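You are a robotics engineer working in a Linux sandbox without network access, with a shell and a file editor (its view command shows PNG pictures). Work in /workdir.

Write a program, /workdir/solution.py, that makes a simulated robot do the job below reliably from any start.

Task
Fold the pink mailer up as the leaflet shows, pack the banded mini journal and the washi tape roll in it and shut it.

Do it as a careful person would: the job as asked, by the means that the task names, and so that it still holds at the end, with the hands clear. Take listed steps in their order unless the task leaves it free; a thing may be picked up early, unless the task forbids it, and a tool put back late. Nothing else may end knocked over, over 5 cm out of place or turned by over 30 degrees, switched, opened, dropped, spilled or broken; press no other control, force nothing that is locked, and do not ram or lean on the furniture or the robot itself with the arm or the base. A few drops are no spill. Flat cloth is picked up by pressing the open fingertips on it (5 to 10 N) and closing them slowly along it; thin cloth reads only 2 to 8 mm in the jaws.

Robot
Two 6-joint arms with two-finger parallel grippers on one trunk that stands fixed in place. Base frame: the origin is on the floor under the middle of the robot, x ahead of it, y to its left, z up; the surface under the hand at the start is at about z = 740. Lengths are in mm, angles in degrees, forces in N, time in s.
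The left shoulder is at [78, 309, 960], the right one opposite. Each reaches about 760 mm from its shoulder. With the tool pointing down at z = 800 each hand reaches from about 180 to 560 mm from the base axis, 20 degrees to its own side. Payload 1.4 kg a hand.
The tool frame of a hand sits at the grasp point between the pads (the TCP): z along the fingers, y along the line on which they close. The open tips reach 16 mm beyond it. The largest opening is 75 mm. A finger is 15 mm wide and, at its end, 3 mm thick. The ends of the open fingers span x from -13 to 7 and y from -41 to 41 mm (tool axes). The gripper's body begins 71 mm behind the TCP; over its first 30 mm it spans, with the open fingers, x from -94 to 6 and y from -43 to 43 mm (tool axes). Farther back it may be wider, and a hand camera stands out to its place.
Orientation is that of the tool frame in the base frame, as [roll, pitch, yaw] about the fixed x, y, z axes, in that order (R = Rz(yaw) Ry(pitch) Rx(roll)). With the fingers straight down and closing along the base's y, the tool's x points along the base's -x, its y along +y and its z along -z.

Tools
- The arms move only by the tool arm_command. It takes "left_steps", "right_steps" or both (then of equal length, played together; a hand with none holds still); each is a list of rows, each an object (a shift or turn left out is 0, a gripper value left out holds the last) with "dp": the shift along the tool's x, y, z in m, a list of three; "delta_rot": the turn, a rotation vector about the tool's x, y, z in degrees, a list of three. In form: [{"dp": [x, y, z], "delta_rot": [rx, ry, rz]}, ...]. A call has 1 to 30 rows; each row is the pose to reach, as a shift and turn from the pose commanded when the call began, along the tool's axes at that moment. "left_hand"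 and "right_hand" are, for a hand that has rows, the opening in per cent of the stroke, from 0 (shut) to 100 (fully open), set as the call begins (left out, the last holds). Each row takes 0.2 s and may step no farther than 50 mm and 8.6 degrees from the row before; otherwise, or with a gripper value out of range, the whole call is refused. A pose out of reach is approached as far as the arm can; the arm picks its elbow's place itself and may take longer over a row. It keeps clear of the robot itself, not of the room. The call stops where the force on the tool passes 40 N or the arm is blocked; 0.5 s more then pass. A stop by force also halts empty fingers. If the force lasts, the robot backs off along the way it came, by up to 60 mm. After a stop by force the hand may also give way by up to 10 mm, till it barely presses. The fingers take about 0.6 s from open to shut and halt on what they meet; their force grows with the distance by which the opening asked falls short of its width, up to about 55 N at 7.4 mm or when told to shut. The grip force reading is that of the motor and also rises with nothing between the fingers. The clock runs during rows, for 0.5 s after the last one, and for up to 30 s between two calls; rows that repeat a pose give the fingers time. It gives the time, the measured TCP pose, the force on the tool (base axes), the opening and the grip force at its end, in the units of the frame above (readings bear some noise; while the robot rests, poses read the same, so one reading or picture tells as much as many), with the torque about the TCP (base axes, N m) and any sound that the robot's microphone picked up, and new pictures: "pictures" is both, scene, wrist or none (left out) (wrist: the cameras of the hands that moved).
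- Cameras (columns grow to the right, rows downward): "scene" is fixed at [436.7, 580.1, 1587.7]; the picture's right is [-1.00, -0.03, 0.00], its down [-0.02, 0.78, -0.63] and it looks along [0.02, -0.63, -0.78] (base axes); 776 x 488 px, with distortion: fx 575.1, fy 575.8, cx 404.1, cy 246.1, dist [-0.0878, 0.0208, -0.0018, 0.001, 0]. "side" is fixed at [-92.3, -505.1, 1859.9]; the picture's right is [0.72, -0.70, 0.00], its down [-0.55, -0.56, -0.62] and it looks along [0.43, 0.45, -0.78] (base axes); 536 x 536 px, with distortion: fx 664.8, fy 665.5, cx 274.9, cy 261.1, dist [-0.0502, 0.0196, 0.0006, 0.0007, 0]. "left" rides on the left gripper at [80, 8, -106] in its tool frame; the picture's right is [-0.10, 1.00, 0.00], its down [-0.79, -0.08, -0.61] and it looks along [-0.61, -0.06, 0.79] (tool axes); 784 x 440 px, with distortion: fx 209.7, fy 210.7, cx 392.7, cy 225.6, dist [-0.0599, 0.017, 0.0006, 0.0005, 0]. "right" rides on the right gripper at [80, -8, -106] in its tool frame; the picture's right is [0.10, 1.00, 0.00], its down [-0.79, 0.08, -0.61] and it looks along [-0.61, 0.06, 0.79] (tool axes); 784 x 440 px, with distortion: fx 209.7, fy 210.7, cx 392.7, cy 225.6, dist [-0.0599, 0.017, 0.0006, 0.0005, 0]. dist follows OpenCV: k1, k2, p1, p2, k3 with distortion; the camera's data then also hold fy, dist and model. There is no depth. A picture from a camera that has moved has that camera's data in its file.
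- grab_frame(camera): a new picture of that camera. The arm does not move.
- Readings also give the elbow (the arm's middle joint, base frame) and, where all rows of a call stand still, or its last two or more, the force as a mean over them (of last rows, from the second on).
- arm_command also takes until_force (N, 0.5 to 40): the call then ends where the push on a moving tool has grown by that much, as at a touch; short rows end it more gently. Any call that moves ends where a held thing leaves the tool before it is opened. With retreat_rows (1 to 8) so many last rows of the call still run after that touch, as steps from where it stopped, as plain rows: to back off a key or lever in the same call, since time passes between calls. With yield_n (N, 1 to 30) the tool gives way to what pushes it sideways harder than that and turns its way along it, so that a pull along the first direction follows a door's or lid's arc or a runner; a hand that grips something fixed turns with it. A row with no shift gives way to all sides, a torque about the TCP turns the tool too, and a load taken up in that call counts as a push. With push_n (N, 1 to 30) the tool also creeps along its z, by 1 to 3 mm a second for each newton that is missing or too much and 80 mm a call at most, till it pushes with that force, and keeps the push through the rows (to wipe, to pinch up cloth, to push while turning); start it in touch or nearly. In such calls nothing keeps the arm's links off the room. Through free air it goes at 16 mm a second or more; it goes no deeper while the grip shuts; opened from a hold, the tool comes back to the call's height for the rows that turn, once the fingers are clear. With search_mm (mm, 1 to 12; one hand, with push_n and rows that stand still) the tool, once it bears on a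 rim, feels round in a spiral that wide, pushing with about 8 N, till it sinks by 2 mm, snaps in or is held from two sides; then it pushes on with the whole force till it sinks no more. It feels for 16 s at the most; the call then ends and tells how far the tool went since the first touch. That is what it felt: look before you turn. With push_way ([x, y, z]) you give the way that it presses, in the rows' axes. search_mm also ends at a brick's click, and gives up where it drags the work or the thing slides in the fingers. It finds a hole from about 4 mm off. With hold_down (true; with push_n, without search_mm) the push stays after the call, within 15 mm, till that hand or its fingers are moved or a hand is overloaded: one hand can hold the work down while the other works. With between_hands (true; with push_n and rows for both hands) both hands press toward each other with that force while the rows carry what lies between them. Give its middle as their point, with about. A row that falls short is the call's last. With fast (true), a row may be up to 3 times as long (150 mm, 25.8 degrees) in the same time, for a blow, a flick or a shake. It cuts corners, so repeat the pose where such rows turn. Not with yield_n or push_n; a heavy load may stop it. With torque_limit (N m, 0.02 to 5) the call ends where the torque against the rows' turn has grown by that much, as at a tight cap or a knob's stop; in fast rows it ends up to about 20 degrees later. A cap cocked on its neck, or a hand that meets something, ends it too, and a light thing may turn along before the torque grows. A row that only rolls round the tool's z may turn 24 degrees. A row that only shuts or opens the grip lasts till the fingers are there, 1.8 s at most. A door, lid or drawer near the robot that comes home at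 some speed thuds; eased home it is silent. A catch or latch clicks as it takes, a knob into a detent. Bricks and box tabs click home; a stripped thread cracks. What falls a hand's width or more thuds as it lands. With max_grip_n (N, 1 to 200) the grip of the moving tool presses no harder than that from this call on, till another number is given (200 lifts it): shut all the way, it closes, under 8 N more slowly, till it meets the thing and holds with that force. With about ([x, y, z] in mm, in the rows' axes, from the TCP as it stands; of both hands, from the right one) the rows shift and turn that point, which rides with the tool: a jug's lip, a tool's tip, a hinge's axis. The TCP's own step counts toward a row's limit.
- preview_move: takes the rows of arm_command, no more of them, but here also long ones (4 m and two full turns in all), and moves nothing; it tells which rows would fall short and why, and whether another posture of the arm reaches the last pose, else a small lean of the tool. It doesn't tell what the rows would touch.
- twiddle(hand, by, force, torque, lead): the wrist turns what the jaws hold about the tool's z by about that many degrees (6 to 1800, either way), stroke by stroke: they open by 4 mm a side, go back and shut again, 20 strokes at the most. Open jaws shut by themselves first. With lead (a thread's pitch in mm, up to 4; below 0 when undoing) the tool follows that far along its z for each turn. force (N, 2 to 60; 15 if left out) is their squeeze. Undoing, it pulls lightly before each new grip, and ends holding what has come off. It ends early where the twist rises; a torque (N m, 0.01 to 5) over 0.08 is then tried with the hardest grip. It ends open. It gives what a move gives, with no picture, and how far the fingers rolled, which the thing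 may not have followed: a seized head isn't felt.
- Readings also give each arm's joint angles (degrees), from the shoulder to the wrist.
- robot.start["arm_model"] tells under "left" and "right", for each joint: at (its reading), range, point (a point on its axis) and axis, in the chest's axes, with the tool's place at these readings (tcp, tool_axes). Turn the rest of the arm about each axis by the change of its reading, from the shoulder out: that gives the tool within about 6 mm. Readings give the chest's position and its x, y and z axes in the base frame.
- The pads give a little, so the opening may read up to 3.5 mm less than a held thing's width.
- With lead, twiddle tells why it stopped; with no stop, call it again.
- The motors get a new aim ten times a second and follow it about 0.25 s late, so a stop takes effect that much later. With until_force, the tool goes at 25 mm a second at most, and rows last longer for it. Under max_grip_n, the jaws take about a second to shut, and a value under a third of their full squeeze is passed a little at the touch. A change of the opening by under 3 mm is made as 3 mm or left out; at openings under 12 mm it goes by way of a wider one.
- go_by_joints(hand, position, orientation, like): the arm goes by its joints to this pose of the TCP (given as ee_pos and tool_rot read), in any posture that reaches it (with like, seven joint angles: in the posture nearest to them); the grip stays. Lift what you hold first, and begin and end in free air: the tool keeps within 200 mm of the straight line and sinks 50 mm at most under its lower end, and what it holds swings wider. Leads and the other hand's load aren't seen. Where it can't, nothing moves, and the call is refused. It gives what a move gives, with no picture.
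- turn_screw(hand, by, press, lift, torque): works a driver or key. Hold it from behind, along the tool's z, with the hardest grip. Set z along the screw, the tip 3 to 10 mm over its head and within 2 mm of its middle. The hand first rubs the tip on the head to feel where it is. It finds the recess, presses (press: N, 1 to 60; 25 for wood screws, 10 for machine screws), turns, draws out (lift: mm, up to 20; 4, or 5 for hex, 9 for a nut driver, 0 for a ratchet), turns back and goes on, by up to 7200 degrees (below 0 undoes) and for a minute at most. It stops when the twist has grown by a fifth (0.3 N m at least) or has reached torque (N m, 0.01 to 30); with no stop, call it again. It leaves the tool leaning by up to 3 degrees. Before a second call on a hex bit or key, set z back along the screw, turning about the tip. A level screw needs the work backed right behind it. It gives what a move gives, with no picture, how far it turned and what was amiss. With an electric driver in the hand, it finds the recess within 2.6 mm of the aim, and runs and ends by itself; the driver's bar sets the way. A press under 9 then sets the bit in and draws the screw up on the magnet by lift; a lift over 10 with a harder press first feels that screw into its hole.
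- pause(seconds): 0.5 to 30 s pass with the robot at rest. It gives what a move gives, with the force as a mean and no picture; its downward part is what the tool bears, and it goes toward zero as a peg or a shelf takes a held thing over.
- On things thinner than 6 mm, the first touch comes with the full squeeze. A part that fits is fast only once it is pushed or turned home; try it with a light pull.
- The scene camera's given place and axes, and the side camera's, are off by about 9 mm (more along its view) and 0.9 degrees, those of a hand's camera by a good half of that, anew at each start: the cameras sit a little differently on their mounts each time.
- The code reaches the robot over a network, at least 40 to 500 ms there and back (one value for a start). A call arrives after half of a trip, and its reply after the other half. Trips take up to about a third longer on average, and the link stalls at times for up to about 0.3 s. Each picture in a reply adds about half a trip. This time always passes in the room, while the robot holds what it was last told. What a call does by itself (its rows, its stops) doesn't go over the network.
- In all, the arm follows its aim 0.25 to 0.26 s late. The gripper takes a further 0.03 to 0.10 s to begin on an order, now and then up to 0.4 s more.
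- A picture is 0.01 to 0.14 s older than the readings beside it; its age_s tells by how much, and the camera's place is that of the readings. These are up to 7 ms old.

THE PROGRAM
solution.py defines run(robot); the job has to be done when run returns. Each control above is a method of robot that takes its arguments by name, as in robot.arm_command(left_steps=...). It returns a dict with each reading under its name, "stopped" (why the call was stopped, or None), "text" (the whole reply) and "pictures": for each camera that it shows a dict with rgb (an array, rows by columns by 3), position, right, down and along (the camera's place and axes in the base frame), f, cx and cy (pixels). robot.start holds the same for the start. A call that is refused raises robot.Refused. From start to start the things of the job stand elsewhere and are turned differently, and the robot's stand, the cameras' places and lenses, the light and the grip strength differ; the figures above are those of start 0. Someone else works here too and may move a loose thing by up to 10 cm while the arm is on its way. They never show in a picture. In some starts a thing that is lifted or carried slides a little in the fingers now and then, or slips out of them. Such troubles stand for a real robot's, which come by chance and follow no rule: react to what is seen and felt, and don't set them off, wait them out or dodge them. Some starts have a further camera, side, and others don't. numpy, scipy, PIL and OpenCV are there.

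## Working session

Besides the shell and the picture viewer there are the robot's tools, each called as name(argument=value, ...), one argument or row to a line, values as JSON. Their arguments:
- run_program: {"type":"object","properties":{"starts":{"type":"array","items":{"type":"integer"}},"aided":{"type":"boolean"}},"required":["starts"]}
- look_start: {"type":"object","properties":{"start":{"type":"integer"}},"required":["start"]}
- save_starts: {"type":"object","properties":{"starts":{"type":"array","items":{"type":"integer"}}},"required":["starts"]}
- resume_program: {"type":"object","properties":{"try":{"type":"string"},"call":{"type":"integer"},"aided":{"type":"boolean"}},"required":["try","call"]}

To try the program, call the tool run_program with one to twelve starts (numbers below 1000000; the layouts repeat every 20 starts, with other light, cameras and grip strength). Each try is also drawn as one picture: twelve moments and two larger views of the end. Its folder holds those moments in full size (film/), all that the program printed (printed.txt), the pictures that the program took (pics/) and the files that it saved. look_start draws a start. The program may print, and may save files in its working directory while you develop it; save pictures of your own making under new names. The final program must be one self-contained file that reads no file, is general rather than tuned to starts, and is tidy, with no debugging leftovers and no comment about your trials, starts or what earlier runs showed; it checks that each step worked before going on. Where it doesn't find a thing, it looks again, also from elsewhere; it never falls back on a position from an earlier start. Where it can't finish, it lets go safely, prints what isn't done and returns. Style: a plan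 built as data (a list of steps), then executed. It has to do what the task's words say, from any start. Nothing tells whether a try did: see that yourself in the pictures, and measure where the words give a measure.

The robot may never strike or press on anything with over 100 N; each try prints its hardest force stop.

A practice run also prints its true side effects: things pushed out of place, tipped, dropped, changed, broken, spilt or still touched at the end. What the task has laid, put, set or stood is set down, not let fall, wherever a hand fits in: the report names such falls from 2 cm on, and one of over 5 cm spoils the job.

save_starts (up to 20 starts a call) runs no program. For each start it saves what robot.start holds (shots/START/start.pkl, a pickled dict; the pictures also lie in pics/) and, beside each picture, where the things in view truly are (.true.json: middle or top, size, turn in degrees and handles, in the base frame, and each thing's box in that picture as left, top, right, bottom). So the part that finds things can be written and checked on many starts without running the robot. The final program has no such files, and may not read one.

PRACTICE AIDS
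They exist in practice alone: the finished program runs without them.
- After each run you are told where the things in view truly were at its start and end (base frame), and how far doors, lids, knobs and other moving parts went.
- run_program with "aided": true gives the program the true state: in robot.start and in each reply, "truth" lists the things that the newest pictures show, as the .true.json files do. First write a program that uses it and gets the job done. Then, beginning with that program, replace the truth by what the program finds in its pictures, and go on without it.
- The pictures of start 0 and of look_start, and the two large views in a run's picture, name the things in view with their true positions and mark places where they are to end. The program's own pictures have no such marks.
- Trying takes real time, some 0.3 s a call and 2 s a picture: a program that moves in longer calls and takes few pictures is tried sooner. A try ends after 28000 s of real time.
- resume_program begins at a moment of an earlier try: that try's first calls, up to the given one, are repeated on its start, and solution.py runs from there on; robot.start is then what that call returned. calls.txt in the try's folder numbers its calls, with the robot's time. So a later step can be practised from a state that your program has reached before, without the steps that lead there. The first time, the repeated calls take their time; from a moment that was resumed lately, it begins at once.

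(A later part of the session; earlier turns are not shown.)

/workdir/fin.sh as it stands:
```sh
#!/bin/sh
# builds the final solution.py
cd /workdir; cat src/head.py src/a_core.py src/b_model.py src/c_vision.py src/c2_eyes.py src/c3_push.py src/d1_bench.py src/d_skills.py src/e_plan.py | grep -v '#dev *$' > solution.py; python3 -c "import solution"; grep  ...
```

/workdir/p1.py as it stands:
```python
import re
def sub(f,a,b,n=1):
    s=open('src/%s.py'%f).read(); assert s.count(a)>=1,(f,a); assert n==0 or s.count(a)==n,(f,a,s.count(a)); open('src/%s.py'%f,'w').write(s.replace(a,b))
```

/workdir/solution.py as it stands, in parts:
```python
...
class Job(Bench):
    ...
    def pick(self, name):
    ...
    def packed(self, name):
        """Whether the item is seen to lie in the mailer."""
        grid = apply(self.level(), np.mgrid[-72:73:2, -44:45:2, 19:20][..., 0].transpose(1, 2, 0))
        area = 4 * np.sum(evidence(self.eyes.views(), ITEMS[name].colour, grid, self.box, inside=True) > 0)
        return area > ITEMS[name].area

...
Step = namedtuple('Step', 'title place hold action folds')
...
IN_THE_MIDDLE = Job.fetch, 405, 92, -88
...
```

```bash
cd /workdir && cat > p23a.py <<'E'
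from p1 import sub
sub('d_skills', """        if self.packed(name):
            return
        self.pick(name)
""", """        if name in self.picked and self.packed(name):
            return
        self.picked.add(name)
        self.pick(name)
""")
sub('d1_bench', """        self.fixtures, self.grips, self.pins, self.clicks_before = {}, {}, set(), {}
""", """        self.fixtures, self.grips, self.clicks_before = {}, {}, {}
        self.pins, self.picked = set(), set()
""")
sub('e_plan', """    Step('pack the washi tape', IN_THE_MIDDLE, None, (Job.pack, 'tape'), {}),
    Step('pack the journal', IN_THE_MIDDLE, None, (Job.pack, 'journal'), {}),
""", """    Step('pack the journal', IN_THE_MIDDLE, None, (Job.pack, 'journal'), {}),
    Step('pack the washi tape', IN_THE_MIDDLE, None, (Job.pack, 'tape'), {}),
""")
sub('e_plan', "(Trouble, job.rig.robot.Refused)", "(Trouble, ValueError, job.rig.robot.Refused)")
sub('dev', "'pack the washi tape': 'pack1', 'pack the journal': 'pack2'", "'pack the washi tape': 'pack2', 'pack the journal': 'pack1'")
E
python3 p23a.py && grep -n "picked" src/d*.py | cut -c1-140; ./fin.sh; sed -n 850,890p solution.py | cut -c1-200
```

```text
src/d1_bench.py:26:        self.pins, self.picked = set(), set()
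src/d_skills.py:655:        if name in self.picked and self.packed(name):
src/d_skills.py:657:        self.picked.add(name)
2257:            print('%s: %s' % (waiting[0].title, trouble))
2268:    print('Not done: ' + '; '.join(step.title for step in undone) if undone else 'The mailer is folded, packed and shut.')
2268 solution.py


LEAFLET_SLOPE = 59
PATTERNS = {
    'leaflet': Pattern(tinted, [(1, on_leaflet((-172, -135, -98, -38, 0, 38, 87, 183), (36, 62))), (1, on_leaflet((-150, -120, -15, 15, 120, 150), (135,))),
                                (-1, on_leaflet((-195, -75, -60, 62, 205), (36, 62, 135))), (-1, on_leaflet(range(-180, 181, 30), (4, 94)))], range(-150, -29, 4), 8),
    'board': Pattern(navy, [(1, oblong(46, 86)), (1, oblong(41, 80)), (-1, oblong(55, 95))], range(0, 180, 5), 4),
    'tape': Pattern(sky_blue, [(1, ring(18.3)), (-1, ring(9)), (-1, ring(27))], [0], 2),
    'back cover': Pattern(green, [(1, oblong(11, 31)), (1, line((-22, -33), (-22, 33))), (-1, line((18.3, -33), (18.3, 33))),
                                  (-1, line((-20, -43), (20, -43))), (-1, line((-20, 43), (20, 43)))], range(0, 360, 8), 2.5),
    'cover': Pattern(rosy, [(1, line((18.3, -33), (18.3, 33))), (1, ring(6, 2, 4.5)), (-1, line((-20, -30), (-20, 30))),
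                            (-1, line((-15, 24), (11, 24), (11, 33))), (-1, line((-15, -18), (11, -18), (11, -33)))], range(0, 360, 8), 2.5)}


def flat_doubt(distance, angle):
    """The doubt of a mailer that lies on the table and whose creases are known."""
    return np.r_[distance, distance, 1e-3, 1e-3, 1e-3, angle, [1e-3] * len(CREASES)]


def find(box, views):
    """The mailer, folded as it is, wherever it stands on the table."""
    dots = Mailer(np.eye(4), box.angles).dots()[::9]
    dots[:, 2] = np.round(dots[:, 2] / 30) * 30
    return box.placed(*scan(views, pinkness, [(1, dots)], (350, 130), 300, 8, range(-180, 180, 5))[1])


def frames_of(box):
    frames = box.panels()
    return np.array([frames[name] for name in NAMES])


def fit(box, views, doubt, reaches=(16, 8, 4, 3)):
    """Move the mailer, its creases and the cameras onto the edges in the pictures.
    doubt is how far the mailer's six freedoms and its creases may be off. Gives the mailer and the covariance."""
    count = len(doubt)
    prior = inv(block_diag(np.diag(np.square(doubt)), *[view.doubt for view in views]))
    x, given, starts = np.zeros(len(prior)), box, [view.pose for view in views]
    for reach in reaches:
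        seen = []
        for view in views:
            index, points, pixels, normals, outline = view.edges(box)
```

run_program(
  starts=[200,201,202,203,204,205,206,207,208,209,210,211],
)

```text
start 200: the program ran to its end; ended at 1536 s after 870 calls; force stops 0; side effects: none; picture: runs/151_start200/film.png
truly, at the start (base frame, mm): pink mailer middle [390.0, 70.0, 741.0], turned -108.0 degrees; banded mini journal middle [508.0, -229.0, 752.0], turned -5.0 degrees; pink mailer inside top [394.0, 69.0, 743.0], turned -108.0 degrees; washi tape roll middle [495.0, -323.0, 752.0], turned 171.0 degrees; pink mailer front wall middle [314.0, 95.0, 741.0], turned to 0.0 degrees (shut 90.0, open 0.0); pink mailer left front ear middle [349.0, 197.0, 741.0], turned to -0.0 degrees (shut 90.0, open 0.0); pink mailer right front ear middle [281.0, -7.0, 741.0], turned to -0.0 degrees (shut 90.0, open 0.0); pink mailer left outer wall middle [427.0, 181.0, 741.0], turned to -0.0 degrees (shut 90.0, open 0.0); pink mailer right outer wall middle [353.0, -42.0, 741.0], turned to -0.0 degrees (shut 90.0, open 0.0); pink mailer back wall middle [467.0, 45.0, 741.0], turned to -0.0 degrees (shut 90.0, open 0.0); pink mailer left wall top middle [437.0, 212.0, 741.0], turned to -0.0 degrees (shut 90.0, open 0.0); pink mailer right wall top middle [343.0, -72.0, 741.0], turned to -0.0 degrees (shut 90.0, open 0.0); pink mailer left back ear middle [499.0, 147.0, 741.0], turned to 0.0 degrees (shut 90.0, open 0.0); pink mailer left inner wall middle [447.0, 242.0, 741.0], turned to -0.0 degrees (shut 90.0, open 0.0); pink mailer right back ear middle [431.0, -57.0, 741.0], turned to 0.0 degrees (shut 90.0, open 0.0); pink mailer right inner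 wall middle [333.0, -102.0, 741.0], turned to -0.0 degrees (shut 90.0, open 0.0)
truly, at the end (base frame, mm): pink mailer middle [399.0, 80.0, 741.0], turned -93.0 degrees; pink mailer lid middle [400.0, 80.0, 797.0], turned to 91.5 degrees (shut 90.0, open 0.0); pink mailer right wall top middle [395.0, -6.0, 799.0], turned to 92.0 degrees (shut 90.0, open 0.0); pink mailer front wall middle [347.0, 82.0, 770.0], turned to 89.3 degrees (shut 90.0, open 0.0); pink mailer tuck flap middle [350.0, 82.0, 769.0], turned to 88.1 degrees (shut 90.0, open 0.0); pink mailer right lid wing middle [397.0, 4.0, 776.0], turned to 94.3 degrees (shut 90.0, open 0.0); pink mailer right front ear middle [366.0, -4.0, 769.0], turned to 89.4 degrees (shut 90.0, open 0.0); pink mailer right inner wall middle [396.0, -2.0, 771.0], turned to 87.3 degrees (shut 90.0, open 0.0); pink mailer right outer wall middle [395.0, -9.0, 771.0], turned to 89.5 degrees (shut 90.0, open 0.0); pink mailer back wall middle [450.0, 77.0, 771.0], turned to 91.2 degrees (shut 90.0, open 0.0); pink mailer left wall top middle [403.0, 165.0, 799.0], turned to 93.7 degrees (shut 90.0, open 0.0); pink mailer left lid wing middle [404.0, 157.0, 776.0], turned to 89.1 degrees (shut 90.0, open 0.0); pink mailer left inner wall middle [403.0, 161.0, 771.0], turned to 85.6 degrees (shut 90.0, open 0.0); pink mailer left outer wall middle [403.0, 168.0, 771.0], turned to 89.5 degrees (shut 90.0, open 0.0); order board middle [503.0, -269.0, 742.0], turned -9.0 degrees; mailer leaflet middle [802.0, 107.0, 873.0], turned -103.0 degrees
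truly, parts that move: pink mailer front wall turns from 90 (shut) to 0 (open) degrees: 0 at the start, 0 to 143.1 on the way, 89.3 at the end; pink mailer left front ear turns from 90 (shut) to 0 (open) degrees: -0 at the start, -19.2 to 144.3 on the way, 89.4 at the end; pink mailer right front ear turns from 90 (shut) to 0 (open) degrees: -0 at the start, -16.7 to 139.5 on the way, 89.4 at the end; pink mailer left outer wall turns from 90 (shut) to 0 (open) degrees: -0 at the start, -5.4 to 90.4 on the way, 89.5 at the end; pink mailer right outer wall turns from 90 (shut) to 0 (open) degrees: -0 at the start, -0.1 to 90.4 on the way, 89.5 at the end; pink mailer back wall turns from 90 (shut) to 0 (open) degrees: -0 at the start, -0.9 to 91.3 on the way, 91.2 at the end; pink mailer left wall top turns from 90 (shut) to 0 (open) degrees: -0 at the start, -0 to 99 on the way, 93.7 at the end; pink mailer right wall top turns from 90 (shut) to 0 (open) degrees: -0 at the start, -0 to 96.3 on the way, 92 at the end
crease the right side wall: the right arm was stopped at the side flap
roll the left inner wall in: the left wall sprang back
roll the left inner wall in: the left wall sprang back
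The mailer is folded, packed and shut.

start 201: the program ran to its end; ended at 1216 s after 772 calls; force stops 0; side effects: none; picture: runs/151_start201/film.png
truly, at the start (base frame, mm): pink mailer middle [373.0, 236.0, 741.0], turned -127.0 degrees; banded mini journal middle [391.0, -109.0, 752.0], turned 63.0 degrees; pink mailer inside top [377.0, 234.0, 743.0], turned -127.0 degrees; washi tape roll middle [473.0, -158.0, 752.0], turned -121.0 degrees; pink mailer front wall middle [309.0, 285.0, 741.0], turned to 0.0 degrees (shut 90.0, open 0.0); pink mailer back wall middle [438.0, 188.0, 741.0], turned to -0.0 degrees (shut 90.0, open 0.0); pink mailer right outer wall middle [303.0, 143.0, 741.0], turned to -0.0 degrees (shut 90.0, open 0.0); pink mailer right front ear middle [246.0, 198.0, 741.0], turned to -0.0 degrees (shut 90.0, open 0.0); pink mailer left outer wall middle [444.0, 330.0, 741.0], turned to -0.0 degrees (shut 90.0, open 0.0); pink mailer left front ear middle [375.0, 370.0, 741.0], turned to -0.0 degrees (shut 90.0, open 0.0); pink mailer right back ear middle [372.0, 103.0, 741.0], turned to 0.0 degrees (shut 90.0, open 0.0); pink mailer right wall top middle [283.0, 117.0, 741.0], turned to -0.0 degrees (shut 90.0, open 0.0); pink mailer left back ear middle [501.0, 275.0, 741.0], turned to 0.0 degrees (shut 90.0, open 0.0); pink mailer left wall top middle [463.0, 356.0, 741.0], turned to -0.0 degrees (shut 90.0, open 0.0); pink mailer right inner wall middle [264.0, 91.0, 741.0], turned to 0.0 degrees (shut 90.0, open 0.0); pink mailer lid middle [501.0, 141.0, 741.0], turned to -0.0 degrees (shut 90.0, open 0.0)
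truly, at the end (base frame, mm): pink mailer lid middle [399.0, 90.0, 797.0], turned to 91.5 degrees (shut 90.0, open 0.0); pink mailer right wall top middle [398.0, 5.0, 800.0], turned to 88.0 degrees (shut 90.0, open 0.0); pink mailer front wall middle [347.0, 90.0, 770.0], turned to 89.3 degrees (shut 90.0, open 0.0); pink mailer tuck flap middle [350.0, 90.0, 769.0], turned to 88.1 degrees (shut 90.0, open 0.0); pink mailer right lid wing middle [399.0, 13.0, 776.0], turned to 90.4 degrees (shut 90.0, open 0.0); pink mailer right front ear middle [369.0, 5.0, 769.0], turned to 89.4 degrees (shut 90.0, open 0.0); pink mailer right inner wall middle [398.0, 8.0, 772.0], turned to 91.3 degrees (shut 90.0, open 0.0); pink mailer right outer wall middle [398.0, 1.0, 771.0], turned to 89.5 degrees (shut 90.0, open 0.0); pink mailer back wall middle [450.0, 89.0, 771.0], turned to 91.2 degrees (shut 90.0, open 0.0); pink mailer left wall top middle [400.0, 175.0, 799.0], turned to 94.1 degrees (shut 90.0, open 0.0); pink mailer left lid wing middle [401.0, 167.0, 776.0], turned to 89.0 degrees (shut 90.0, open 0.0); pink mailer left inner wall middle [400.0, 171.0, 771.0], turned to 85.2 degrees (shut 90.0, open 0.0); pink mailer left outer wall middle [400.0, 178.0, 771.0], turned to 89.5 degrees (shut 90.0, open 0.0); order board middle [425.0, -130.0, 742.0], turned 59.0 degrees; mailer leaflet middle [764.0, 236.0, 873.0], turned -80.0 degrees
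truly, parts that move: pink mailer front wall turns from 90 (shut) to 0 (open) degrees: 0 at the start, 0 to 142.9 on the way, 89.3 at the end; pink mailer back wall turns from 90 (shut) to 0 (open) degrees: -0 at the start, -1.2 to 91.3 on the way, 91.2 at the end; pink mailer right outer wall turns from 90 (shut) to 0 (open) degrees: -0 at the start, -0 to 90.4 on the way, 89.5 at the end; pink mailer right front ear turns from 90 (shut) to 0 (open) degrees: -0 at the start, -16.3 to 136.3 on the way, 89.4 at the end; pink mailer left outer wall turns from 90 (shut) to 0 (open) degrees: -0 at the start, -3.3 to 90.4 on the way, 89.5 at the end; pink mailer left front ear turns from 90 (shut) to 0 (open) degrees: -0 at the start, -18.6 to 141.7 on the way, 89.4 at the end; pink mailer right back ear turns from 90 (shut) to 0 (open) degrees: 0 at the start, -18.8 to 143.6 on the way, 89.4 at the end; pink mailer right wall top turns from 90 (shut) to 0 (open) degrees: -0 at the start, -0 to 94.5 on the way, 88 at the end
pack the journal: the journal is not fast in the hand
The mailer is folded, packed and shut.

start 202: the program ran to its end; ended at 1322 s after 794 calls; force stops 0; side effects: none; picture: runs/151_start202/film.png
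truly, at the start (base frame, mm): pink mailer middle [292.0, 130.0, 741.0], turned -55.0 degrees; banded mini journal middle [221.0, -142.0, 752.0], turned 58.0 degrees; pink mailer inside top [295.0, 132.0, 743.0], turned -55.0 degrees; washi tape roll middle [298.0, -198.0, 752.0], turned -126.0 degrees; order board middle [254.0, -165.0, 742.0], turned 54.0 degrees; pink mailer right inner wall middle [396.0, -18.0, 741.0], turned to -0.0 degrees (shut 90.0, open 0.0); pink mailer right wall top middle [378.0, 8.0, 741.0], turned to -0.0 degrees (shut 90.0, open 0.0); pink mailer right front ear middle [289.0, -3.0, 741.0], turned to -0.0 degrees (shut 90.0, open 0.0); pink mailer back wall middle [357.0, 177.0, 741.0], turned to -0.0 degrees (shut 90.0, open 0.0); pink mailer right outer wall middle [359.0, 34.0, 741.0], turned to -0.0 degrees (shut 90.0, open 0.0); pink mailer left outer wall middle [224.0, 226.0, 741.0], turned to -0.0 degrees (shut 90.0, open 0.0); pink mailer front wall middle [226.0, 84.0, 741.0], turned to 0.0 degrees (shut 90.0, open 0.0); pink mailer left back ear middle [294.0, 263.0, 741.0], turned to 0.0 degrees (shut 90.0, open 0.0); pink mailer left wall top middle [205.0, 252.0, 741.0], turned to -0.0 degrees (shut 90.0, open 0.0); pink mailer left front ear middle [165.0, 172.0, 741.0], turned to -0.0 degrees (shut 90.0, open 0.0); pink mailer lid middle [422.0, 222.0, 741.0], turned to -0.0 degrees (shut 90.0, open 0.0)
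truly, at the end (base frame, mm): pink mailer middle [396.0, 92.0, 741.0], turned -89.0 degrees; pink mailer lid middle [396.0, 92.0, 797.0], turned to 91.5 degrees (shut 90.0, open 0.0); pink mailer right wall top middle [397.0, 7.0, 800.0], turned to 89.0 degrees (shut 90.0, open 0.0); pink mailer front wall middle [344.0, 92.0, 770.0], turned to 89.3 degrees (shut 90.0, open 0.0); pink mailer tuck flap middle [347.0, 92.0, 769.0], turned to 88.1 degrees (shut 90.0, open 0.0); pink mailer right lid wing middle [398.0, 16.0, 776.0], turned to 91.7 degrees (shut 90.0, open 0.0); pink mailer right front ear middle [368.0, 7.0, 769.0], turned to 89.4 degrees (shut 90.0, open 0.0); pink mailer right inner wall middle [397.0, 11.0, 771.0], turned to 90.3 degrees (shut 90.0, open 0.0); pink mailer right outer wall middle [397.0, 4.0, 771.0], turned to 89.5 degrees (shut 90.0, open 0.0); pink mailer back wall middle [447.0, 93.0, 771.0], turned to 91.2 degrees (shut 90.0, open 0.0); pink mailer left wall top middle [395.0, 177.0, 799.0], turned to 94.2 degrees (shut 90.0, open 0.0); pink mailer left lid wing middle [396.0, 169.0, 776.0], turned to 89.2 degrees (shut 90.0, open 0.0); pink mailer left inner wall middle [395.0, 174.0, 771.0], turned to 85.1 degrees (shut 90.0, open 0.0); pink mailer left outer wall middle [395.0, 181.0, 771.0], turned to 89.5 degrees (shut 90.0, open 0.0); order board middle [254.0, -165.0, 742.0], turned 54.0 degrees; mailer leaflet middle [666.0, 148.0, 873.0], turned -99.0 degrees
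truly, parts that move: pink mailer right inner wall turns from 90 (shut) to 0 (open) degrees: -0 at the start, -0 to 111.8 on the way, 90.3 at the end; pink mailer right wall top turns from 90 (shut) to 0 (open) degrees: -0 at the start, -0.1 to 94.5 on the way, 89 at the end; pink mailer right front ear turns from 90 (shut) to 0 (open) degrees: -0 at the start, -16.5 to 138.7 on the way, 89.4 at the end; pink mailer back wall turns from 90 (shut) to 0 (open) degrees: -0 at the start, -0.2 to 91.3 on the way, 91.2 at the end; pink mailer right outer wall turns from 90 (shut) to 0 (open) degrees: -0 at the start, -0 to 90.4 on the way, 89.5 at the end; pink mailer left outer wall turns from 90 (shut) to 0 (open) degrees: -0 at the start, -4 to 90.5 on the way, 89.5 at the end; pink mailer front wall turns from 90 (shut) to 0 (open) degrees: 0 at the start, 0 to 143 on the way, 89.3 at the end; pink mailer left back ear turns from 90 (shut) to 0 (open) degrees: 0 at the start, -19.2 to 146.3 on the way, 89.7 at the end
The mailer is folded, packed and shut.

start 203: the program ran to its end; ended at 1123 s after 763 calls; force stops 0; side effects: none; picture: runs/151_start203/film.png
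truly, at the start (base frame, mm): pink mailer middle [379.0, -17.0, 741.0], turned -102.0 degrees; banded mini journal middle [346.0, -327.0, 752.0], turned 100.0 degrees; pink mailer inside top [383.0, -18.0, 743.0], turned -102.0 degrees; washi tape roll middle [440.0, -317.0, 752.0], turned -84.0 degrees; pink mailer left inner wall middle [417.0, 160.0, 741.0], turned to -0.0 degrees (shut 90.0, open 0.0); order board middle [386.0, -323.0, 742.0], turned 96.0 degrees; pink mailer left wall top middle [410.0, 130.0, 741.0], turned to -0.0 degrees (shut 90.0, open 0.0); pink mailer left front ear middle [324.0, 104.0, 741.0], turned to -0.0 degrees (shut 90.0, open 0.0); pink mailer left outer wall middle [403.0, 98.0, 741.0], turned to -0.0 degrees (shut 90.0, open 0.0); pink mailer right inner wall middle [342.0, -195.0, 741.0], turned to -0.0 degrees (shut 90.0, open 0.0); pink mailer left back ear middle [479.0, 72.0, 741.0], turned to 0.0 degrees (shut 90.0, open 0.0)
truly, at the end (base frame, mm): pink mailer lid middle [404.0, 95.0, 797.0], turned to 91.5 degrees (shut 90.0, open 0.0); pink mailer right wall top middle [405.0, 10.0, 800.0], turned to 85.3 degrees (shut 90.0, open 0.0); pink mailer front wall middle [351.0, 94.0, 770.0], turned to 89.3 degrees (shut 90.0, open 0.0); pink mailer tuck flap middle [354.0, 94.0, 769.0], turned to 88.1 degrees (shut 90.0, open 0.0); pink mailer right lid wing middle [406.0, 18.0, 776.0], turned to 90.0 degrees (shut 90.0, open 0.0); pink mailer right front ear middle [376.0, 9.0, 769.0], turned to 89.4 degrees (shut 90.0, open 0.0); pink mailer right inner wall middle [405.0, 14.0, 772.0], turned to 94.0 degrees (shut 90.0, open 0.0); pink mailer right outer wall middle [405.0, 7.0, 771.0], turned to 89.5 degrees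 (shut 90.0, open 0.0); pink mailer back wall middle [454.0, 96.0, 771.0], turned to 91.2 degrees (shut 90.0, open 0.0); pink mailer left wall top middle [402.0, 180.0, 799.0], turned to 94.3 degrees (shut 90.0, open 0.0); pink mailer left lid wing middle [403.0, 172.0, 776.0], turned to 89.5 degrees (shut 90.0, open 0.0); pink mailer left inner wall middle [402.0, 176.0, 771.0], turned to 85.0 degrees (shut 90.0, open 0.0); pink mailer left outer wall middle [401.0, 184.0, 771.0], turned to 89.5 degrees (shut 90.0, open 0.0); order board middle [386.0, -323.0, 742.0], turned 96.0 degrees; mailer leaflet middle [786.0, 46.0, 873.0], turned -96.0 degrees
truly, parts that move: pink mailer left inner wall turns from 90 (shut) to 0 (open) degrees: -0 at the start, -0 to 111.6 on the way, 85 at the end; pink mailer left wall top turns from 90 (shut) to 0 (open) degrees: -0 at the start, -0 to 99.2 on the way, 94.3 at the end; pink mailer left front ear turns from 90 (shut) to 0 (open) degrees: -0 at the start, -20.1 to 142.5 on the way, 89.4 at the end; pink mailer left outer wall turns from 90 (shut) to 0 (open) degrees: -0 at the start, -3 to 90.4 on the way, 89.5 at the end; pink mailer right inner wall turns from 90 (shut) to 0 (open) degrees: -0 at the start, -0 to 111.7 on the way, 94 at the end; pink mailer left back ear turns from 90 (shut) to 0 (open) degrees: 0 at the start, -20.5 to 142.3 on the way, 89.7 at the end; pink mailer front wall turns from 90 (shut) to 0 (open) degrees: 0 at the start, 0 to 143.5 on the way, 89.3 at the end; pink mailer left lid wing turns from 90 (shut) to 0 (open) degrees: 0 at the start, -0.6 to 149.8 on the way, 89.5 at the end
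crease the right side wall: the right arm was stopped at the side flap
The mailer is folded, packed and shut.

start 204: the program ran to its end; ended at 1214 s after 800 calls; force stops 0; side effects: none; picture: runs/151_start204/film.png
truly, at the start (base frame, mm): pink mailer middle [291.0, 91.0, 741.0], turned -105.0 degrees; banded mini journal middle [354.0, -211.0, 752.0], turned 8.0 degrees; pink mailer inside top [295.0, 90.0, 743.0], turned -105.0 degrees; washi tape roll middle [361.0, -305.0, 752.0], turned -176.0 degrees; pink mailer back wall middle [369.0, 71.0, 741.0], turned to -0.0 degrees (shut 90.0, open 0.0); pink mailer left outer wall middle [321.0, 205.0, 741.0], turned to -0.0 degrees (shut 90.0, open 0.0); pink mailer left back ear middle [395.0, 175.0, 741.0], turned to 0.0 degrees (shut 90.0, open 0.0); pink mailer front wall middle [214.0, 112.0, 741.0], turned to 0.0 degrees (shut 90.0, open 0.0); order board middle [357.0, -251.0, 742.0], turned 4.0 degrees; pink mailer left wall top middle [329.0, 236.0, 741.0], turned to -0.0 degrees (shut 90.0, open 0.0); pink mailer left front ear middle [242.0, 215.0, 741.0], turned to -0.0 degrees (shut 90.0, open 0.0); pink mailer lid middle [445.0, 51.0, 741.0], turned to -0.0 degrees (shut 90.0, open 0.0); pink mailer right outer wall middle [261.0, -22.0, 741.0], turned to -0.0 degrees (shut 90.0, open 0.0); pink mailer right back ear middle [340.0, -33.0, 741.0], turned to 0.0 degrees (shut 90.0, open 0.0); pink mailer left inner wall middle [337.0, 267.0, 741.0], turned to -0.0 degrees (shut 90.0, open 0.0); pink mailer left lid wing middle [471.0, 146.0, 741.0], turned to 0.0 degrees (shut 90.0, open 0.0)
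truly, at the end (base frame, mm): pink mailer lid middle [397.0, 93.0, 797.0], turned to 91.5 degrees (shut 90.0, open 0.0); pink mailer right wall top middle [396.0, 8.0, 800.0], turned to 89.7 degrees (shut 90.0, open 0.0); pink mailer front wall middle [344.0, 93.0, 770.0], turned to 89.3 degrees (shut 90.0, open 0.0); pink mailer tuck flap middle [347.0, 93.0, 769.0], turned to 88.1 degrees (shut 90.0, open 0.0); pink mailer right lid wing middle [397.0, 17.0, 776.0], turned to 92.6 degrees (shut 90.0, open 0.0); pink mailer right front ear middle [366.0, 8.0, 769.0], turned to 89.4 degrees (shut 90.0, open 0.0); pink mailer right inner wall middle [396.0, 12.0, 771.0], turned to 89.6 degrees (shut 90.0, open 0.0); pink mailer right outer wall middle [396.0, 4.0, 771.0], turned to 89.5 degrees (shut 90.0, open 0.0); pink mailer back wall middle [447.0, 93.0, 771.0], turned to 91.2 degrees (shut 90.0, open 0.0); pink mailer left wall top middle [397.0, 178.0, 799.0], turned to 94.1 degrees (shut 90.0, open 0.0); pink mailer left lid wing middle [398.0, 170.0, 776.0], turned to 88.9 degrees (shut 90.0, open 0.0); pink mailer left inner wall middle [397.0, 174.0, 771.0], turned to 85.2 degrees (shut 90.0, open 0.0); pink mailer left outer wall middle [397.0, 182.0, 771.0], turned to 89.5 degrees (shut 90.0, open 0.0); order board middle [357.0, -251.0, 742.0], turned 4.0 degrees; mailer leaflet middle [717.0, 126.0, 873.0], turned -92.0 degrees
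truly, parts that move: pink mailer back wall turns from 90 (shut) to 0 (open) degrees: -0 at the start, -0.8 to 91.3 on the way, 91.2 at the end; pink mailer left outer wall turns from 90 (shut) to 0 (open) degrees: -0 at the start, -5.6 to 90.4 on the way, 89.5 at the end; pink mailer left back ear turns from 90 (shut) to 0 (open) degrees: 0 at the start, -20.3 to 143.7 on the way, 89.8 at the end; pink mailer front wall turns from 90 (shut) to 0 (open) degrees: 0 at the start, 0 to 143.2 on the way, 89.3 at the end; pink mailer left wall top turns from 90 (shut) to 0 (open) degrees: -0 at the start, -0.1 to 99.2 on the way, 94.1 at the end; pink mailer left front ear turns from 90 (shut) to 0 (open) degrees: -0 at the start, -19.5 to 145.1 on the way, 89.4 at the end; pink mailer lid turns from 90 (shut) to 0 (open) degrees: -0 at the start, -12.2 to 91.5 on the way, 91.5 at the end; pink mailer right outer wall turns from 90 (shut) to 0 (open) degrees: -0 at the start, -0.1 to 90.4 on the way, 89.5 at the end
roll the left inner wall in: the left wall sprang back
pack the washi tape: the tape is no longer there
The mailer is folded, packed and shut.

start 205: the program ran to its end; ended at 1615 s after 812 calls; force stops 0; side effects: none; picture: runs/151_start205/film.png
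truly, at the start (base frame, mm): pink mailer middle [305.0, 217.0, 741.0], turned -126.0 degrees; banded mini journal middle [369.0, -140.0, 752.0], turned -81.0 degrees; pink mailer inside top [308.0, 215.0, 743.0], turned -126.0 degrees; washi tape roll middle [275.0, -148.0, 752.0], turned 95.0 degrees; pink mailer back wall middle [371.0, 170.0, 741.0], turned to -0.0 degrees (shut 90.0, open 0.0); pink mailer left back ear middle [432.0, 258.0, 741.0], turned to 0.0 degrees (shut 90.0, open 0.0); pink mailer left outer wall middle [374.0, 312.0, 741.0], turned to -0.0 degrees (shut 90.0, open 0.0); pink mailer left wall top middle [393.0, 339.0, 741.0], turned to -0.0 degrees (shut 90.0, open 0.0); pink mailer lid middle [434.0, 124.0, 741.0], turned to -0.0 degrees (shut 90.0, open 0.0); pink mailer left lid wing middle [492.0, 203.0, 741.0], turned to 0.0 degrees (shut 90.0, open 0.0); pink mailer front wall middle [240.0, 264.0, 741.0], turned to 0.0 degrees (shut 90.0, open 0.0); pink mailer left front ear middle [304.0, 351.0, 741.0], turned to -0.0 degrees (shut 90.0, open 0.0); pink mailer left inner wall middle [411.0, 364.0, 741.0], turned to -0.0 degrees (shut 90.0, open 0.0); pink mailer right back ear middle [306.0, 84.0, 741.0], turned to 0.0 degrees (shut 90.0, open 0.0); pink mailer right outer wall middle [236.0, 122.0, 741.0], turned to -0.0 degrees (shut 90.0, open 0.0); pink mailer right lid wing middle [377.0, 44.0, 741.0], turned to 0.0 degrees (shut 90.0, open 0.0)
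truly, at the end (base frame, mm): pink mailer middle [394.0, 89.0, 741.0], turned -91.0 degrees; pink mailer lid middle [395.0, 89.0, 797.0], turned to 91.5 degrees (shut 90.0, open 0.0); pink mailer right wall top middle [393.0, 4.0, 799.0], turned to 92.6 degrees (shut 90.0, open 0.0); pink mailer front wall middle [342.0, 90.0, 770.0], turned to 89.3 degrees (shut 90.0, open 0.0); pink mailer tuck flap middle [345.0, 90.0, 769.0], turned to 88.1 degrees (shut 90.0, open 0.0); pink mailer right lid wing middle [394.0, 13.0, 776.0], turned to 91.5 degrees (shut 90.0, open 0.0); pink mailer right front ear middle [363.0, 5.0, 769.0], turned to 89.4 degrees (shut 90.0, open 0.0); pink mailer right inner wall middle [393.0, 8.0, 771.0], turned to 86.7 degrees (shut 90.0, open 0.0); pink mailer right outer wall middle [393.0, 1.0, 771.0], turned to 89.5 degrees (shut 90.0, open 0.0); pink mailer back wall middle [445.0, 88.0, 771.0], turned to 91.2 degrees (shut 90.0, open 0.0); pink mailer left wall top middle [396.0, 174.0, 799.0], turned to 93.9 degrees (shut 90.0, open 0.0); pink mailer left lid wing middle [397.0, 167.0, 776.0], turned to 89.0 degrees (shut 90.0, open 0.0); pink mailer left inner wall middle [396.0, 171.0, 771.0], turned to 85.4 degrees (shut 90.0, open 0.0); pink mailer left outer wall middle [396.0, 178.0, 771.0], turned to 89.5 degrees (shut 90.0, open 0.0); order board middle [330.0, -143.0, 742.0], turned -85.0 degrees; mailer leaflet middle [681.0, 200.0, 873.0], turned -94.0 degrees
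truly, parts that move: pink mailer back wall turns from 90 (shut) to 0 (open) degrees: -0 at the start, -0.1 to 91.3 on the way, 91.2 at the end; pink mailer left back ear turns from 90 (shut) to 0 (open) degrees: 0 at the start, -20.2 to 141.5 on the way, 89.7 at the end; pink mailer left outer wall turns from 90 (shut) to 0 (open) degrees: -0 at the start, -4 to 90.4 on the way, 89.5 at the end; pink mailer left wall top turns from 90 (shut) to 0 (open) degrees: -0 at the start, -0 to 99.1 on the way, 93.9 at the end; pink mailer lid turns from 90 (shut) to 0 (open) degrees: -0 at the start, -13.1 to 91.5 on the way, 91.5 at the end; pink mailer left lid wing turns from 90 (shut) to 0 (open) degrees: 0 at the start, -0.4 to 149 on the way, 89 at the end; pink mailer front wall turns from 90 (shut) to 0 (open) degrees: 0 at the start, 0 to 143 on the way, 89.3 at the end; pink mailer left front ear turns from 90 (shut) to 0 (open) degrees: -0 at the start, -19.1 to 143.4 on the way, 89.4 at the end
crease the right side wall: the right arm was stopped at the side flap
roll the left inner wall in: the left wall sprang back
The mailer is folded, packed and shut.

start 206: the program ran to its end; ended at 1298 s after 844 calls; force stops 0; side effects: none; picture: runs/151_start206/film.png
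truly, at the start (base frame, mm): pink mailer middle [235.0, 214.0, 741.0], turned -99.0 degrees; banded mini journal middle [289.0, -144.0, 752.0], turned 150.0 degrees; pink mailer inside top [239.0, 214.0, 743.0], turned -99.0 degrees; washi tape roll middle [342.0, -66.0, 752.0], turned -34.0 degrees; pink mailer back wall middle [315.0, 202.0, 741.0], turned to -0.0 degrees (shut 90.0, open 0.0); pink mailer left back ear middle [329.0, 309.0, 741.0], turned to 0.0 degrees (shut 90.0, open 0.0); pink mailer right inner wall middle [208.0, 35.0, 741.0], turned to -0.0 degrees (shut 90.0, open 0.0); order board middle [311.0, -111.0, 742.0], turned 146.0 degrees; pink mailer lid middle [393.0, 191.0, 741.0], turned to -0.0 degrees (shut 90.0, open 0.0); pink mailer right wall top middle [213.0, 66.0, 741.0], turned to -0.0 degrees (shut 90.0, open 0.0); pink mailer left lid wing middle [408.0, 288.0, 741.0], turned to 0.0 degrees (shut 90.0, open 0.0); pink mailer left outer wall middle [253.0, 331.0, 741.0], turned to -0.0 degrees (shut 90.0, open 0.0); pink mailer right back ear middle [297.0, 96.0, 741.0], turned to 0.0 degrees (shut 90.0, open 0.0); pink mailer right outer wall middle [218.0, 98.0, 741.0], turned to -0.0 degrees (shut 90.0, open 0.0); pink mailer left wall top middle [257.0, 363.0, 741.0], turned to -0.0 degrees (shut 90.0, open 0.0); pink mailer right lid wing middle [378.0, 94.0, 741.0], turned to 0.0 degrees (shut 90.0, open 0.0)
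truly, at the end (base frame, mm): pink mailer lid middle [397.0, 94.0, 797.0], turned to 91.3 degrees (shut 90.0, open 0.0); pink mailer right wall top middle [395.0, 9.0, 799.0], turned to 91.5 degrees (shut 90.0, open 0.0); pink mailer front wall middle [344.0, 94.0, 770.0], turned to 89.3 degrees (shut 90.0, open 0.0); pink mailer tuck flap middle [347.0, 94.0, 770.0], turned to 88.3 degrees (shut 90.0, open 0.0); pink mailer right lid wing middle [396.0, 17.0, 776.0], turned to 90.7 degrees (shut 90.0, open 0.0); pink mailer right front ear middle [366.0, 9.0, 769.0], turned to 89.4 degrees (shut 90.0, open 0.0); pink mailer right inner wall middle [395.0, 12.0, 771.0], turned to 87.8 degrees (shut 90.0, open 0.0); pink mailer right outer wall middle [395.0, 5.0, 771.0], turned to 89.5 degrees (shut 90.0, open 0.0); pink mailer back wall middle [447.0, 93.0, 771.0], turned to 91.2 degrees (shut 90.0, open 0.0); pink mailer left wall top middle [397.0, 179.0, 799.0], turned to 93.6 degrees (shut 90.0, open 0.0); pink mailer left lid wing middle [398.0, 171.0, 776.0], turned to 89.3 degrees (shut 90.0, open 0.0); pink mailer left inner wall middle [397.0, 175.0, 771.0], turned to 85.7 degrees (shut 90.0, open 0.0); pink mailer left outer wall middle [397.0, 182.0, 771.0], turned to 89.5 degrees (shut 90.0, open 0.0); order board middle [311.0, -111.0, 742.0], turned 146.0 degrees; mailer leaflet middle [706.0, 89.0, 873.0], turned -100.0 degrees
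truly, parts that move: pink mailer back wall turns from 90 (shut) to 0 (open) degrees: -0 at the start, -0.2 to 91.3 on the way, 91.2 at the end; pink mailer left back ear turns from 90 (shut) to 0 (open) degrees: 0 at the start, -20.5 to 146.5 on the way, 89.5 at the end; pink mailer right inner wall turns from 90 (shut) to 0 (open) degrees: -0 at the start, -0 to 111.8 on the way, 87.8 at the end; pink mailer lid turns from 90 (shut) to 0 (open) degrees: -0 at the start, -11.6 to 91.5 on the way, 91.3 at the end; pink mailer right wall top turns from 90 (shut) to 0 (open) degrees: -0 at the start, -0 to 95 on the way, 91.5 at the end; pink mailer left lid wing turns from 90 (shut) to 0 (open) degrees: 0 at the start, -0.5 to 149.5 on the way, 89.3 at the end; pink mailer left outer wall turns from 90 (shut) to 0 (open) degrees: -0 at the start, -4.6 to 90.4 on the way, 89.5 at the end; pink mailer right back ear turns from 90 (shut) to 0 (open) degrees: 0 at the start, -18.8 to 142.9 on the way, 89.4 at the end
roll the left inner wall in: the left wall sprang back
The mailer is folded, packed and shut.

start 207: the program ran to its end; ended at 1206 s after 765 calls; force stops 0; side effects: none; picture: runs/151_start207/film.png
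truly, at the start (base frame, mm): pink mailer middle [325.0, 184.0, 741.0], turned -60.0 degrees; banded mini journal middle [488.0, -197.0, 752.0], turned 176.0 degrees; pink mailer inside top [329.0, 186.0, 743.0], turned -60.0 degrees; washi tape roll middle [500.0, -103.0, 752.0], turned -8.0 degrees; pink mailer back wall middle [395.0, 224.0, 741.0], turned to -0.0 degrees (shut 90.0, open 0.0); pink mailer front wall middle [255.0, 144.0, 741.0], turned to 0.0 degrees (shut 90.0, open 0.0); pink mailer right back ear middle [447.0, 129.0, 741.0], turned to 0.0 degrees (shut 90.0, open 0.0); pink mailer right outer wall middle [383.0, 82.0, 741.0], turned to -0.0 degrees (shut 90.0, open 0.0); pink mailer left back ear middle [341.0, 316.0, 741.0], turned to 0.0 degrees (shut 90.0, open 0.0); pink mailer left outer wall middle [267.0, 286.0, 741.0], turned to -0.0 degrees (shut 90.0, open 0.0); pink mailer lid middle [464.0, 262.0, 741.0], turned to -0.0 degrees (shut 90.0, open 0.0); pink mailer right wall top middle [399.0, 53.0, 741.0], turned to -0.0 degrees (shut 90.0, open 0.0); pink mailer right front ear middle [309.0, 51.0, 741.0], turned to -0.0 degrees (shut 90.0, open 0.0); pink mailer left wall top middle [251.0, 314.0, 741.0], turned to -0.0 degrees (shut 90.0, open 0.0); pink mailer left front ear middle [203.0, 238.0, 741.0], turned to -0.0 degrees (shut 90.0, open 0.0); pink mailer right lid wing middle [512.0, 177.0, 741.0], turned to 0.0 degrees (shut 90.0, open 0.0)
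truly, at the end (base frame, mm): pink mailer middle [392.0, 89.0, 741.0], turned -90.0 degrees; pink mailer lid middle [393.0, 89.0, 797.0], turned to 91.5 degrees (shut 90.0, open 0.0); pink mailer right wall top middle [393.0, 4.0, 800.0], turned to 89.6 degrees (shut 90.0, open 0.0); pink mailer front wall middle [341.0, 89.0, 770.0], turned to 89.3 degrees (shut 90.0, open 0.0); pink mailer tuck flap middle [344.0, 89.0, 769.0], turned to 88.1 degrees (shut 90.0, open 0.0); pink mailer right lid wing middle [394.0, 13.0, 776.0], turned to 93.0 degrees (shut 90.0, open 0.0); pink mailer right front ear middle [363.0, 4.0, 769.0], turned to 89.4 degrees (shut 90.0, open 0.0); pink mailer right inner wall middle [393.0, 7.0, 771.0], turned to 89.7 degrees (shut 90.0, open 0.0); pink mailer right outer wall middle [393.0, 0.0, 771.0], turned to 89.5 degrees (shut 90.0, open 0.0); pink mailer back wall middle [443.0, 89.0, 771.0], turned to 91.2 degrees (shut 90.0, open 0.0); pink mailer left wall top middle [392.0, 174.0, 799.0], turned to 94.2 degrees (shut 90.0, open 0.0); pink mailer left lid wing middle [393.0, 166.0, 776.0], turned to 89.4 degrees (shut 90.0, open 0.0); pink mailer left inner wall middle [392.0, 170.0, 771.0], turned to 85.0 degrees (shut 90.0, open 0.0); pink mailer left outer wall middle [392.0, 177.0, 771.0], turned to 89.5 degrees (shut 90.0, open 0.0); order board middle [493.0, -157.0, 742.0], turned 172.0 degrees; mailer leaflet middle [764.0, 137.0, 873.0], turned -94.0 degrees
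truly, parts that move: pink mailer back wall turns from 90 (shut) to 0 (open) degrees: -0 at the start, -1.1 to 91.3 on the way, 91.2 at the end; pink mailer front wall turns from 90 (shut) to 0 (open) degrees: 0 at the start, 0 to 142.8 on the way, 89.3 at the end; pink mailer right back ear turns from 90 (shut) to 0 (open) degrees: 0 at the start, -18 to 144.2 on the way, 89.4 at the end; pink mailer right outer wall turns from 90 (shut) to 0 (open) degrees: -0 at the start, -0 to 90.4 on the way, 89.5 at the end; pink mailer left back ear turns from 90 (shut) to 0 (open) degrees: 0 at the start, -19.9 to 146.7 on the way, 89.5 at the end; pink mailer left outer wall turns from 90 (shut) to 0 (open) degrees: -0 at the start, -3.1 to 90.4 on the way, 89.5 at the end; pink mailer lid turns from 90 (shut) to 0 (open) degrees: -0 at the start, -12.1 to 91.5 on the way, 91.5 at the end; pink mailer right wall top turns from 90 (shut) to 0 (open) degrees: -0 at the start, -0 to 93.3 on the way, 89.6 at the end
The mailer is folded, packed and shut.

start 208: the program ran to its end; ended at 1086 s after 735 calls; force stops 0; side effects: none; picture: runs/151_start208/film.png
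truly, at the start (base frame, mm): pink mailer middle [328.0, 178.0, 741.0], turned -75.0 degrees; banded mini journal middle [370.0, -188.0, 752.0], turned 176.0 degrees; pink mailer inside top [331.0, 179.0, 743.0], turned -75.0 degrees; washi tape roll middle [383.0, -94.0, 752.0], turned -8.0 degrees; pink mailer left back ear middle [376.0, 302.0, 741.0], turned to 0.0 degrees (shut 90.0, open 0.0); pink mailer left outer wall middle [297.0, 291.0, 741.0], turned to -0.0 degrees (shut 90.0, open 0.0); pink mailer left lid wing middle [457.0, 313.0, 741.0], turned to 0.0 degrees (shut 90.0, open 0.0); pink mailer left wall top middle [289.0, 323.0, 741.0], turned to -0.0 degrees (shut 90.0, open 0.0); pink mailer back wall middle [405.0, 198.0, 741.0], turned to -0.0 degrees (shut 90.0, open 0.0); pink mailer left inner wall middle [281.0, 353.0, 741.0], turned to -0.0 degrees (shut 90.0, open 0.0); pink mailer lid middle [482.0, 218.0, 741.0], turned to -0.0 degrees (shut 90.0, open 0.0); pink mailer right front ear middle [279.0, 54.0, 741.0], turned to -0.0 degrees (shut 90.0, open 0.0); pink mailer left front ear middle [224.0, 261.0, 741.0], turned to -0.0 degrees (shut 90.0, open 0.0); pink mailer right inner wall middle [374.0, 2.0, 741.0], turned to -0.0 degrees (shut 90.0, open 0.0); pink mailer right wall top middle [366.0, 33.0, 741.0], turned to -0.0 degrees (shut 90.0, open 0.0); pink mailer right outer wall middle [358.0, 64.0, 741.0], turned to -0.0 degrees (shut 90.0, open 0.0)
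truly, at the end (base frame, mm): pink mailer middle [394.0, 93.0, 741.0], turned -90.0 degrees; pink mailer lid middle [395.0, 93.0, 797.0], turned to 91.5 degrees (shut 90.0, open 0.0); pink mailer right wall top middle [394.0, 7.0, 799.0], turned to 93.3 degrees (shut 90.0, open 0.0); pink mailer front wall middle [343.0, 93.0, 770.0], turned to 89.3 degrees (shut 90.0, open 0.0); pink mailer tuck flap middle [346.0, 93.0, 769.0], turned to 88.1 degrees (shut 90.0, open 0.0); pink mailer right lid wing middle [396.0, 16.0, 776.0], turned to 91.3 degrees (shut 90.0, open 0.0); pink mailer right front ear middle [365.0, 7.0, 769.0], turned to 89.4 degrees (shut 90.0, open 0.0); pink mailer right inner wall middle [394.0, 11.0, 771.0], turned to 86.0 degrees (shut 90.0, open 0.0); pink mailer right outer wall middle [394.0, 4.0, 771.0], turned to 89.5 degrees (shut 90.0, open 0.0); pink mailer left wall top middle [394.0, 178.0, 799.0], turned to 94.1 degrees (shut 90.0, open 0.0); pink mailer back wall middle [445.0, 92.0, 771.0], turned to 91.2 degrees (shut 90.0, open 0.0); pink mailer left lid wing middle [396.0, 170.0, 776.0], turned to 89.1 degrees (shut 90.0, open 0.0); pink mailer left inner wall middle [394.0, 174.0, 771.0], turned to 85.2 degrees (shut 90.0, open 0.0); pink mailer left outer wall middle [394.0, 181.0, 771.0], turned to 89.5 degrees (shut 90.0, open 0.0); order board middle [376.0, -148.0, 742.0], turned 172.0 degrees; mailer leaflet middle [727.0, 304.0, 873.0], turned -76.0 degrees
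truly, parts that move: pink mailer left back ear turns from 90 (shut) to 0 (open) degrees: 0 at the start, -20.6 to 145.2 on the way, 90 at the end; pink mailer left outer wall turns from 90 (shut) to 0 (open) degrees: -0 at the start, -4.7 to 90.4 on the way, 89.5 at the end; pink mailer left lid wing turns from 90 (shut) to 0 (open) degrees: 0 at the start, -0.5 to 149.1 on the way, 89.1 at the end; pink mailer left wall top turns from 90 (shut) to 0 (open) degrees: -0 at the start, -0.1 to 98.9 on the way, 94.1 at the end; pink mailer back wall turns from 90 (shut) to 0 (open) degrees: -0 at the start, -1.5 to 91.3 on the way, 91.2 at the end; pink mailer left inner wall turns from 90 (shut) to 0 (open) degrees: -0 at the start, -0 to 110.6 on the way, 85.2 at the end; pink mailer lid turns from 90 (shut) to 0 (open) degrees: -0 at the start, -14.4 to 91.5 on the way, 91.5 at the end; pink mailer right front ear turns from 90 (shut) to 0 (open) degrees: -0 at the start, -16.6 to 139.6 on the way, 89.4 at the end
The mailer is folded, packed and shut.

start 209: the program ran to its end; ended at 1161 s after 742 calls; force stops 0; side effects: none; picture: runs/151_start209/film.png
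truly, at the start (base frame, mm): pink mailer middle [312.0, 171.0, 741.0], turned -74.0 degrees; banded mini journal middle [383.0, -154.0, 752.0], turned 143.0 degrees; pink mailer inside top [316.0, 172.0, 743.0], turned -74.0 degrees; washi tape roll middle [445.0, -81.0, 752.0], turned -41.0 degrees; pink mailer left back ear middle [358.0, 296.0, 741.0], turned to 0.0 degrees (shut 90.0, open 0.0); pink mailer left outer wall middle [280.0, 284.0, 741.0], turned to -0.0 degrees (shut 90.0, open 0.0); pink mailer back wall middle [389.0, 193.0, 741.0], turned to -0.0 degrees (shut 90.0, open 0.0); pink mailer left wall top middle [271.0, 315.0, 741.0], turned to -0.0 degrees (shut 90.0, open 0.0); pink mailer left lid wing middle [438.0, 309.0, 741.0], turned to 0.0 degrees (shut 90.0, open 0.0); pink mailer left inner wall middle [262.0, 345.0, 741.0], turned to -0.0 degrees (shut 90.0, open 0.0); pink mailer lid middle [465.0, 215.0, 741.0], turned to -0.0 degrees (shut 90.0, open 0.0); pink mailer left front ear middle [206.0, 253.0, 741.0], turned to -0.0 degrees (shut 90.0, open 0.0); pink mailer right front ear middle [265.0, 46.0, 741.0], turned to -0.0 degrees (shut 90.0, open 0.0); pink mailer front wall middle [235.0, 149.0, 741.0], turned to 0.0 degrees (shut 90.0, open 0.0); pink mailer right inner wall middle [362.0, -3.0, 741.0], turned to -0.0 degrees (shut 90.0, open 0.0); pink mailer right wall top middle [353.0, 27.0, 741.0], turned to -0.0 degrees (shut 90.0, open 0.0)
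truly, at the end (base frame, mm): pink mailer lid middle [398.0, 93.0, 797.0], turned to 91.5 degrees (shut 90.0, open 0.0); pink mailer right wall top middle [399.0, 7.0, 799.0], turned to 92.7 degrees (shut 90.0, open 0.0); pink mailer front wall middle [346.0, 92.0, 770.0], turned to 89.3 degrees (shut 90.0, open 0.0); pink mailer tuck flap middle [349.0, 92.0, 769.0], turned to 88.1 degrees (shut 90.0, open 0.0); pink mailer right lid wing middle [400.0, 16.0, 776.0], turned to 90.8 degrees (shut 90.0, open 0.0); pink mailer right front ear middle [369.0, 7.0, 769.0], turned to 89.4 degrees (shut 90.0, open 0.0); pink mailer right inner wall middle [399.0, 11.0, 771.0], turned to 86.6 degrees (shut 90.0, open 0.0); pink mailer right outer wall middle [399.0, 4.0, 771.0], turned to 89.5 degrees (shut 90.0, open 0.0); pink mailer back wall middle [449.0, 93.0, 771.0], turned to 91.2 degrees (shut 90.0, open 0.0); pink mailer left wall top middle [397.0, 178.0, 799.0], turned to 94.0 degrees (shut 90.0, open 0.0); pink mailer left lid wing middle [398.0, 170.0, 776.0], turned to 89.1 degrees (shut 90.0, open 0.0); pink mailer left inner wall middle [397.0, 174.0, 771.0], turned to 85.2 degrees (shut 90.0, open 0.0); pink mailer left outer wall middle [397.0, 181.0, 771.0], turned to 89.5 degrees (shut 90.0, open 0.0); order board middle [409.0, -123.0, 742.0], turned 139.0 degrees; mailer leaflet middle [708.0, 285.0, 873.0], turned -82.0 degrees
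truly, parts that move: pink mailer left back ear turns from 90 (shut) to 0 (open) degrees: 0 at the start, -20.5 to 146.5 on the way, 89.5 at the end; pink mailer left outer wall turns from 90 (shut) to 0 (open) degrees: -0 at the start, -4.5 to 90.4 on the way, 89.5 at the end; pink mailer back wall turns from 90 (shut) to 0 (open) degrees: -0 at the start, -0.7 to 91.3 on the way, 91.2 at the end; pink mailer left wall top turns from 90 (shut) to 0 (open) degrees: -0 at the start, -0.1 to 99.1 on the way, 94 at the end; pink mailer left lid wing turns from 90 (shut) to 0 (open) degrees: 0 at the start, -0.5 to 149.3 on the way, 89.1 at the end; pink mailer left inner wall turns from 90 (shut) to 0 (open) degrees: -0 at the start, -0 to 110.2 on the way, 85.2 at the end; pink mailer lid turns from 90 (shut) to 0 (open) degrees: -0 at the start, -13 to 91.5 on the way, 91.5 at the end; pink mailer left front ear turns from 90 (shut) to 0 (open) degrees: -0 at the start, -19 to 144 on the way, 89.4 at the end
The mailer is folded, packed and shut.

start 210: the program ran to its end; ended at 1356 s after 820 calls; force stops 0; side effects: none; picture: runs/151_start210/film.png
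truly, at the start (base frame, mm): pink mailer middle [364.0, 108.0, 741.0], turned -19.0 degrees; banded mini journal middle [519.0, -88.0, 752.0], turned 65.0 degrees; pink mailer inside top [366.0, 112.0, 743.0], turned -19.0 degrees; washi tape roll middle [603.0, -133.0, 752.0], turned -119.0 degrees; pink mailer left lid wing middle [324.0, 291.0, 741.0], turned to 0.0 degrees (shut 90.0, open 0.0); pink mailer tuck flap middle [441.0, 330.0, 741.0], turned to -0.0 degrees (shut 90.0, open 0.0); pink mailer left back ear middle [289.0, 218.0, 741.0], turned to 0.0 degrees (shut 90.0, open 0.0); pink mailer lid middle [416.0, 259.0, 741.0], turned to -0.0 degrees (shut 90.0, open 0.0); pink mailer left inner wall middle [193.0, 167.0, 741.0], turned to -0.0 degrees (shut 90.0, open 0.0); pink mailer left wall top middle [223.0, 157.0, 741.0], turned to -0.0 degrees (shut 90.0, open 0.0); pink mailer back wall middle [391.0, 184.0, 741.0], turned to -0.0 degrees (shut 90.0, open 0.0); pink mailer left outer wall middle [253.0, 146.0, 741.0], turned to -0.0 degrees (shut 90.0, open 0.0); mailer leaflet middle [631.0, 355.0, 873.0], turned -53.0 degrees; pink mailer right lid wing middle [509.0, 227.0, 741.0], turned to 0.0 degrees (shut 90.0, open 0.0)
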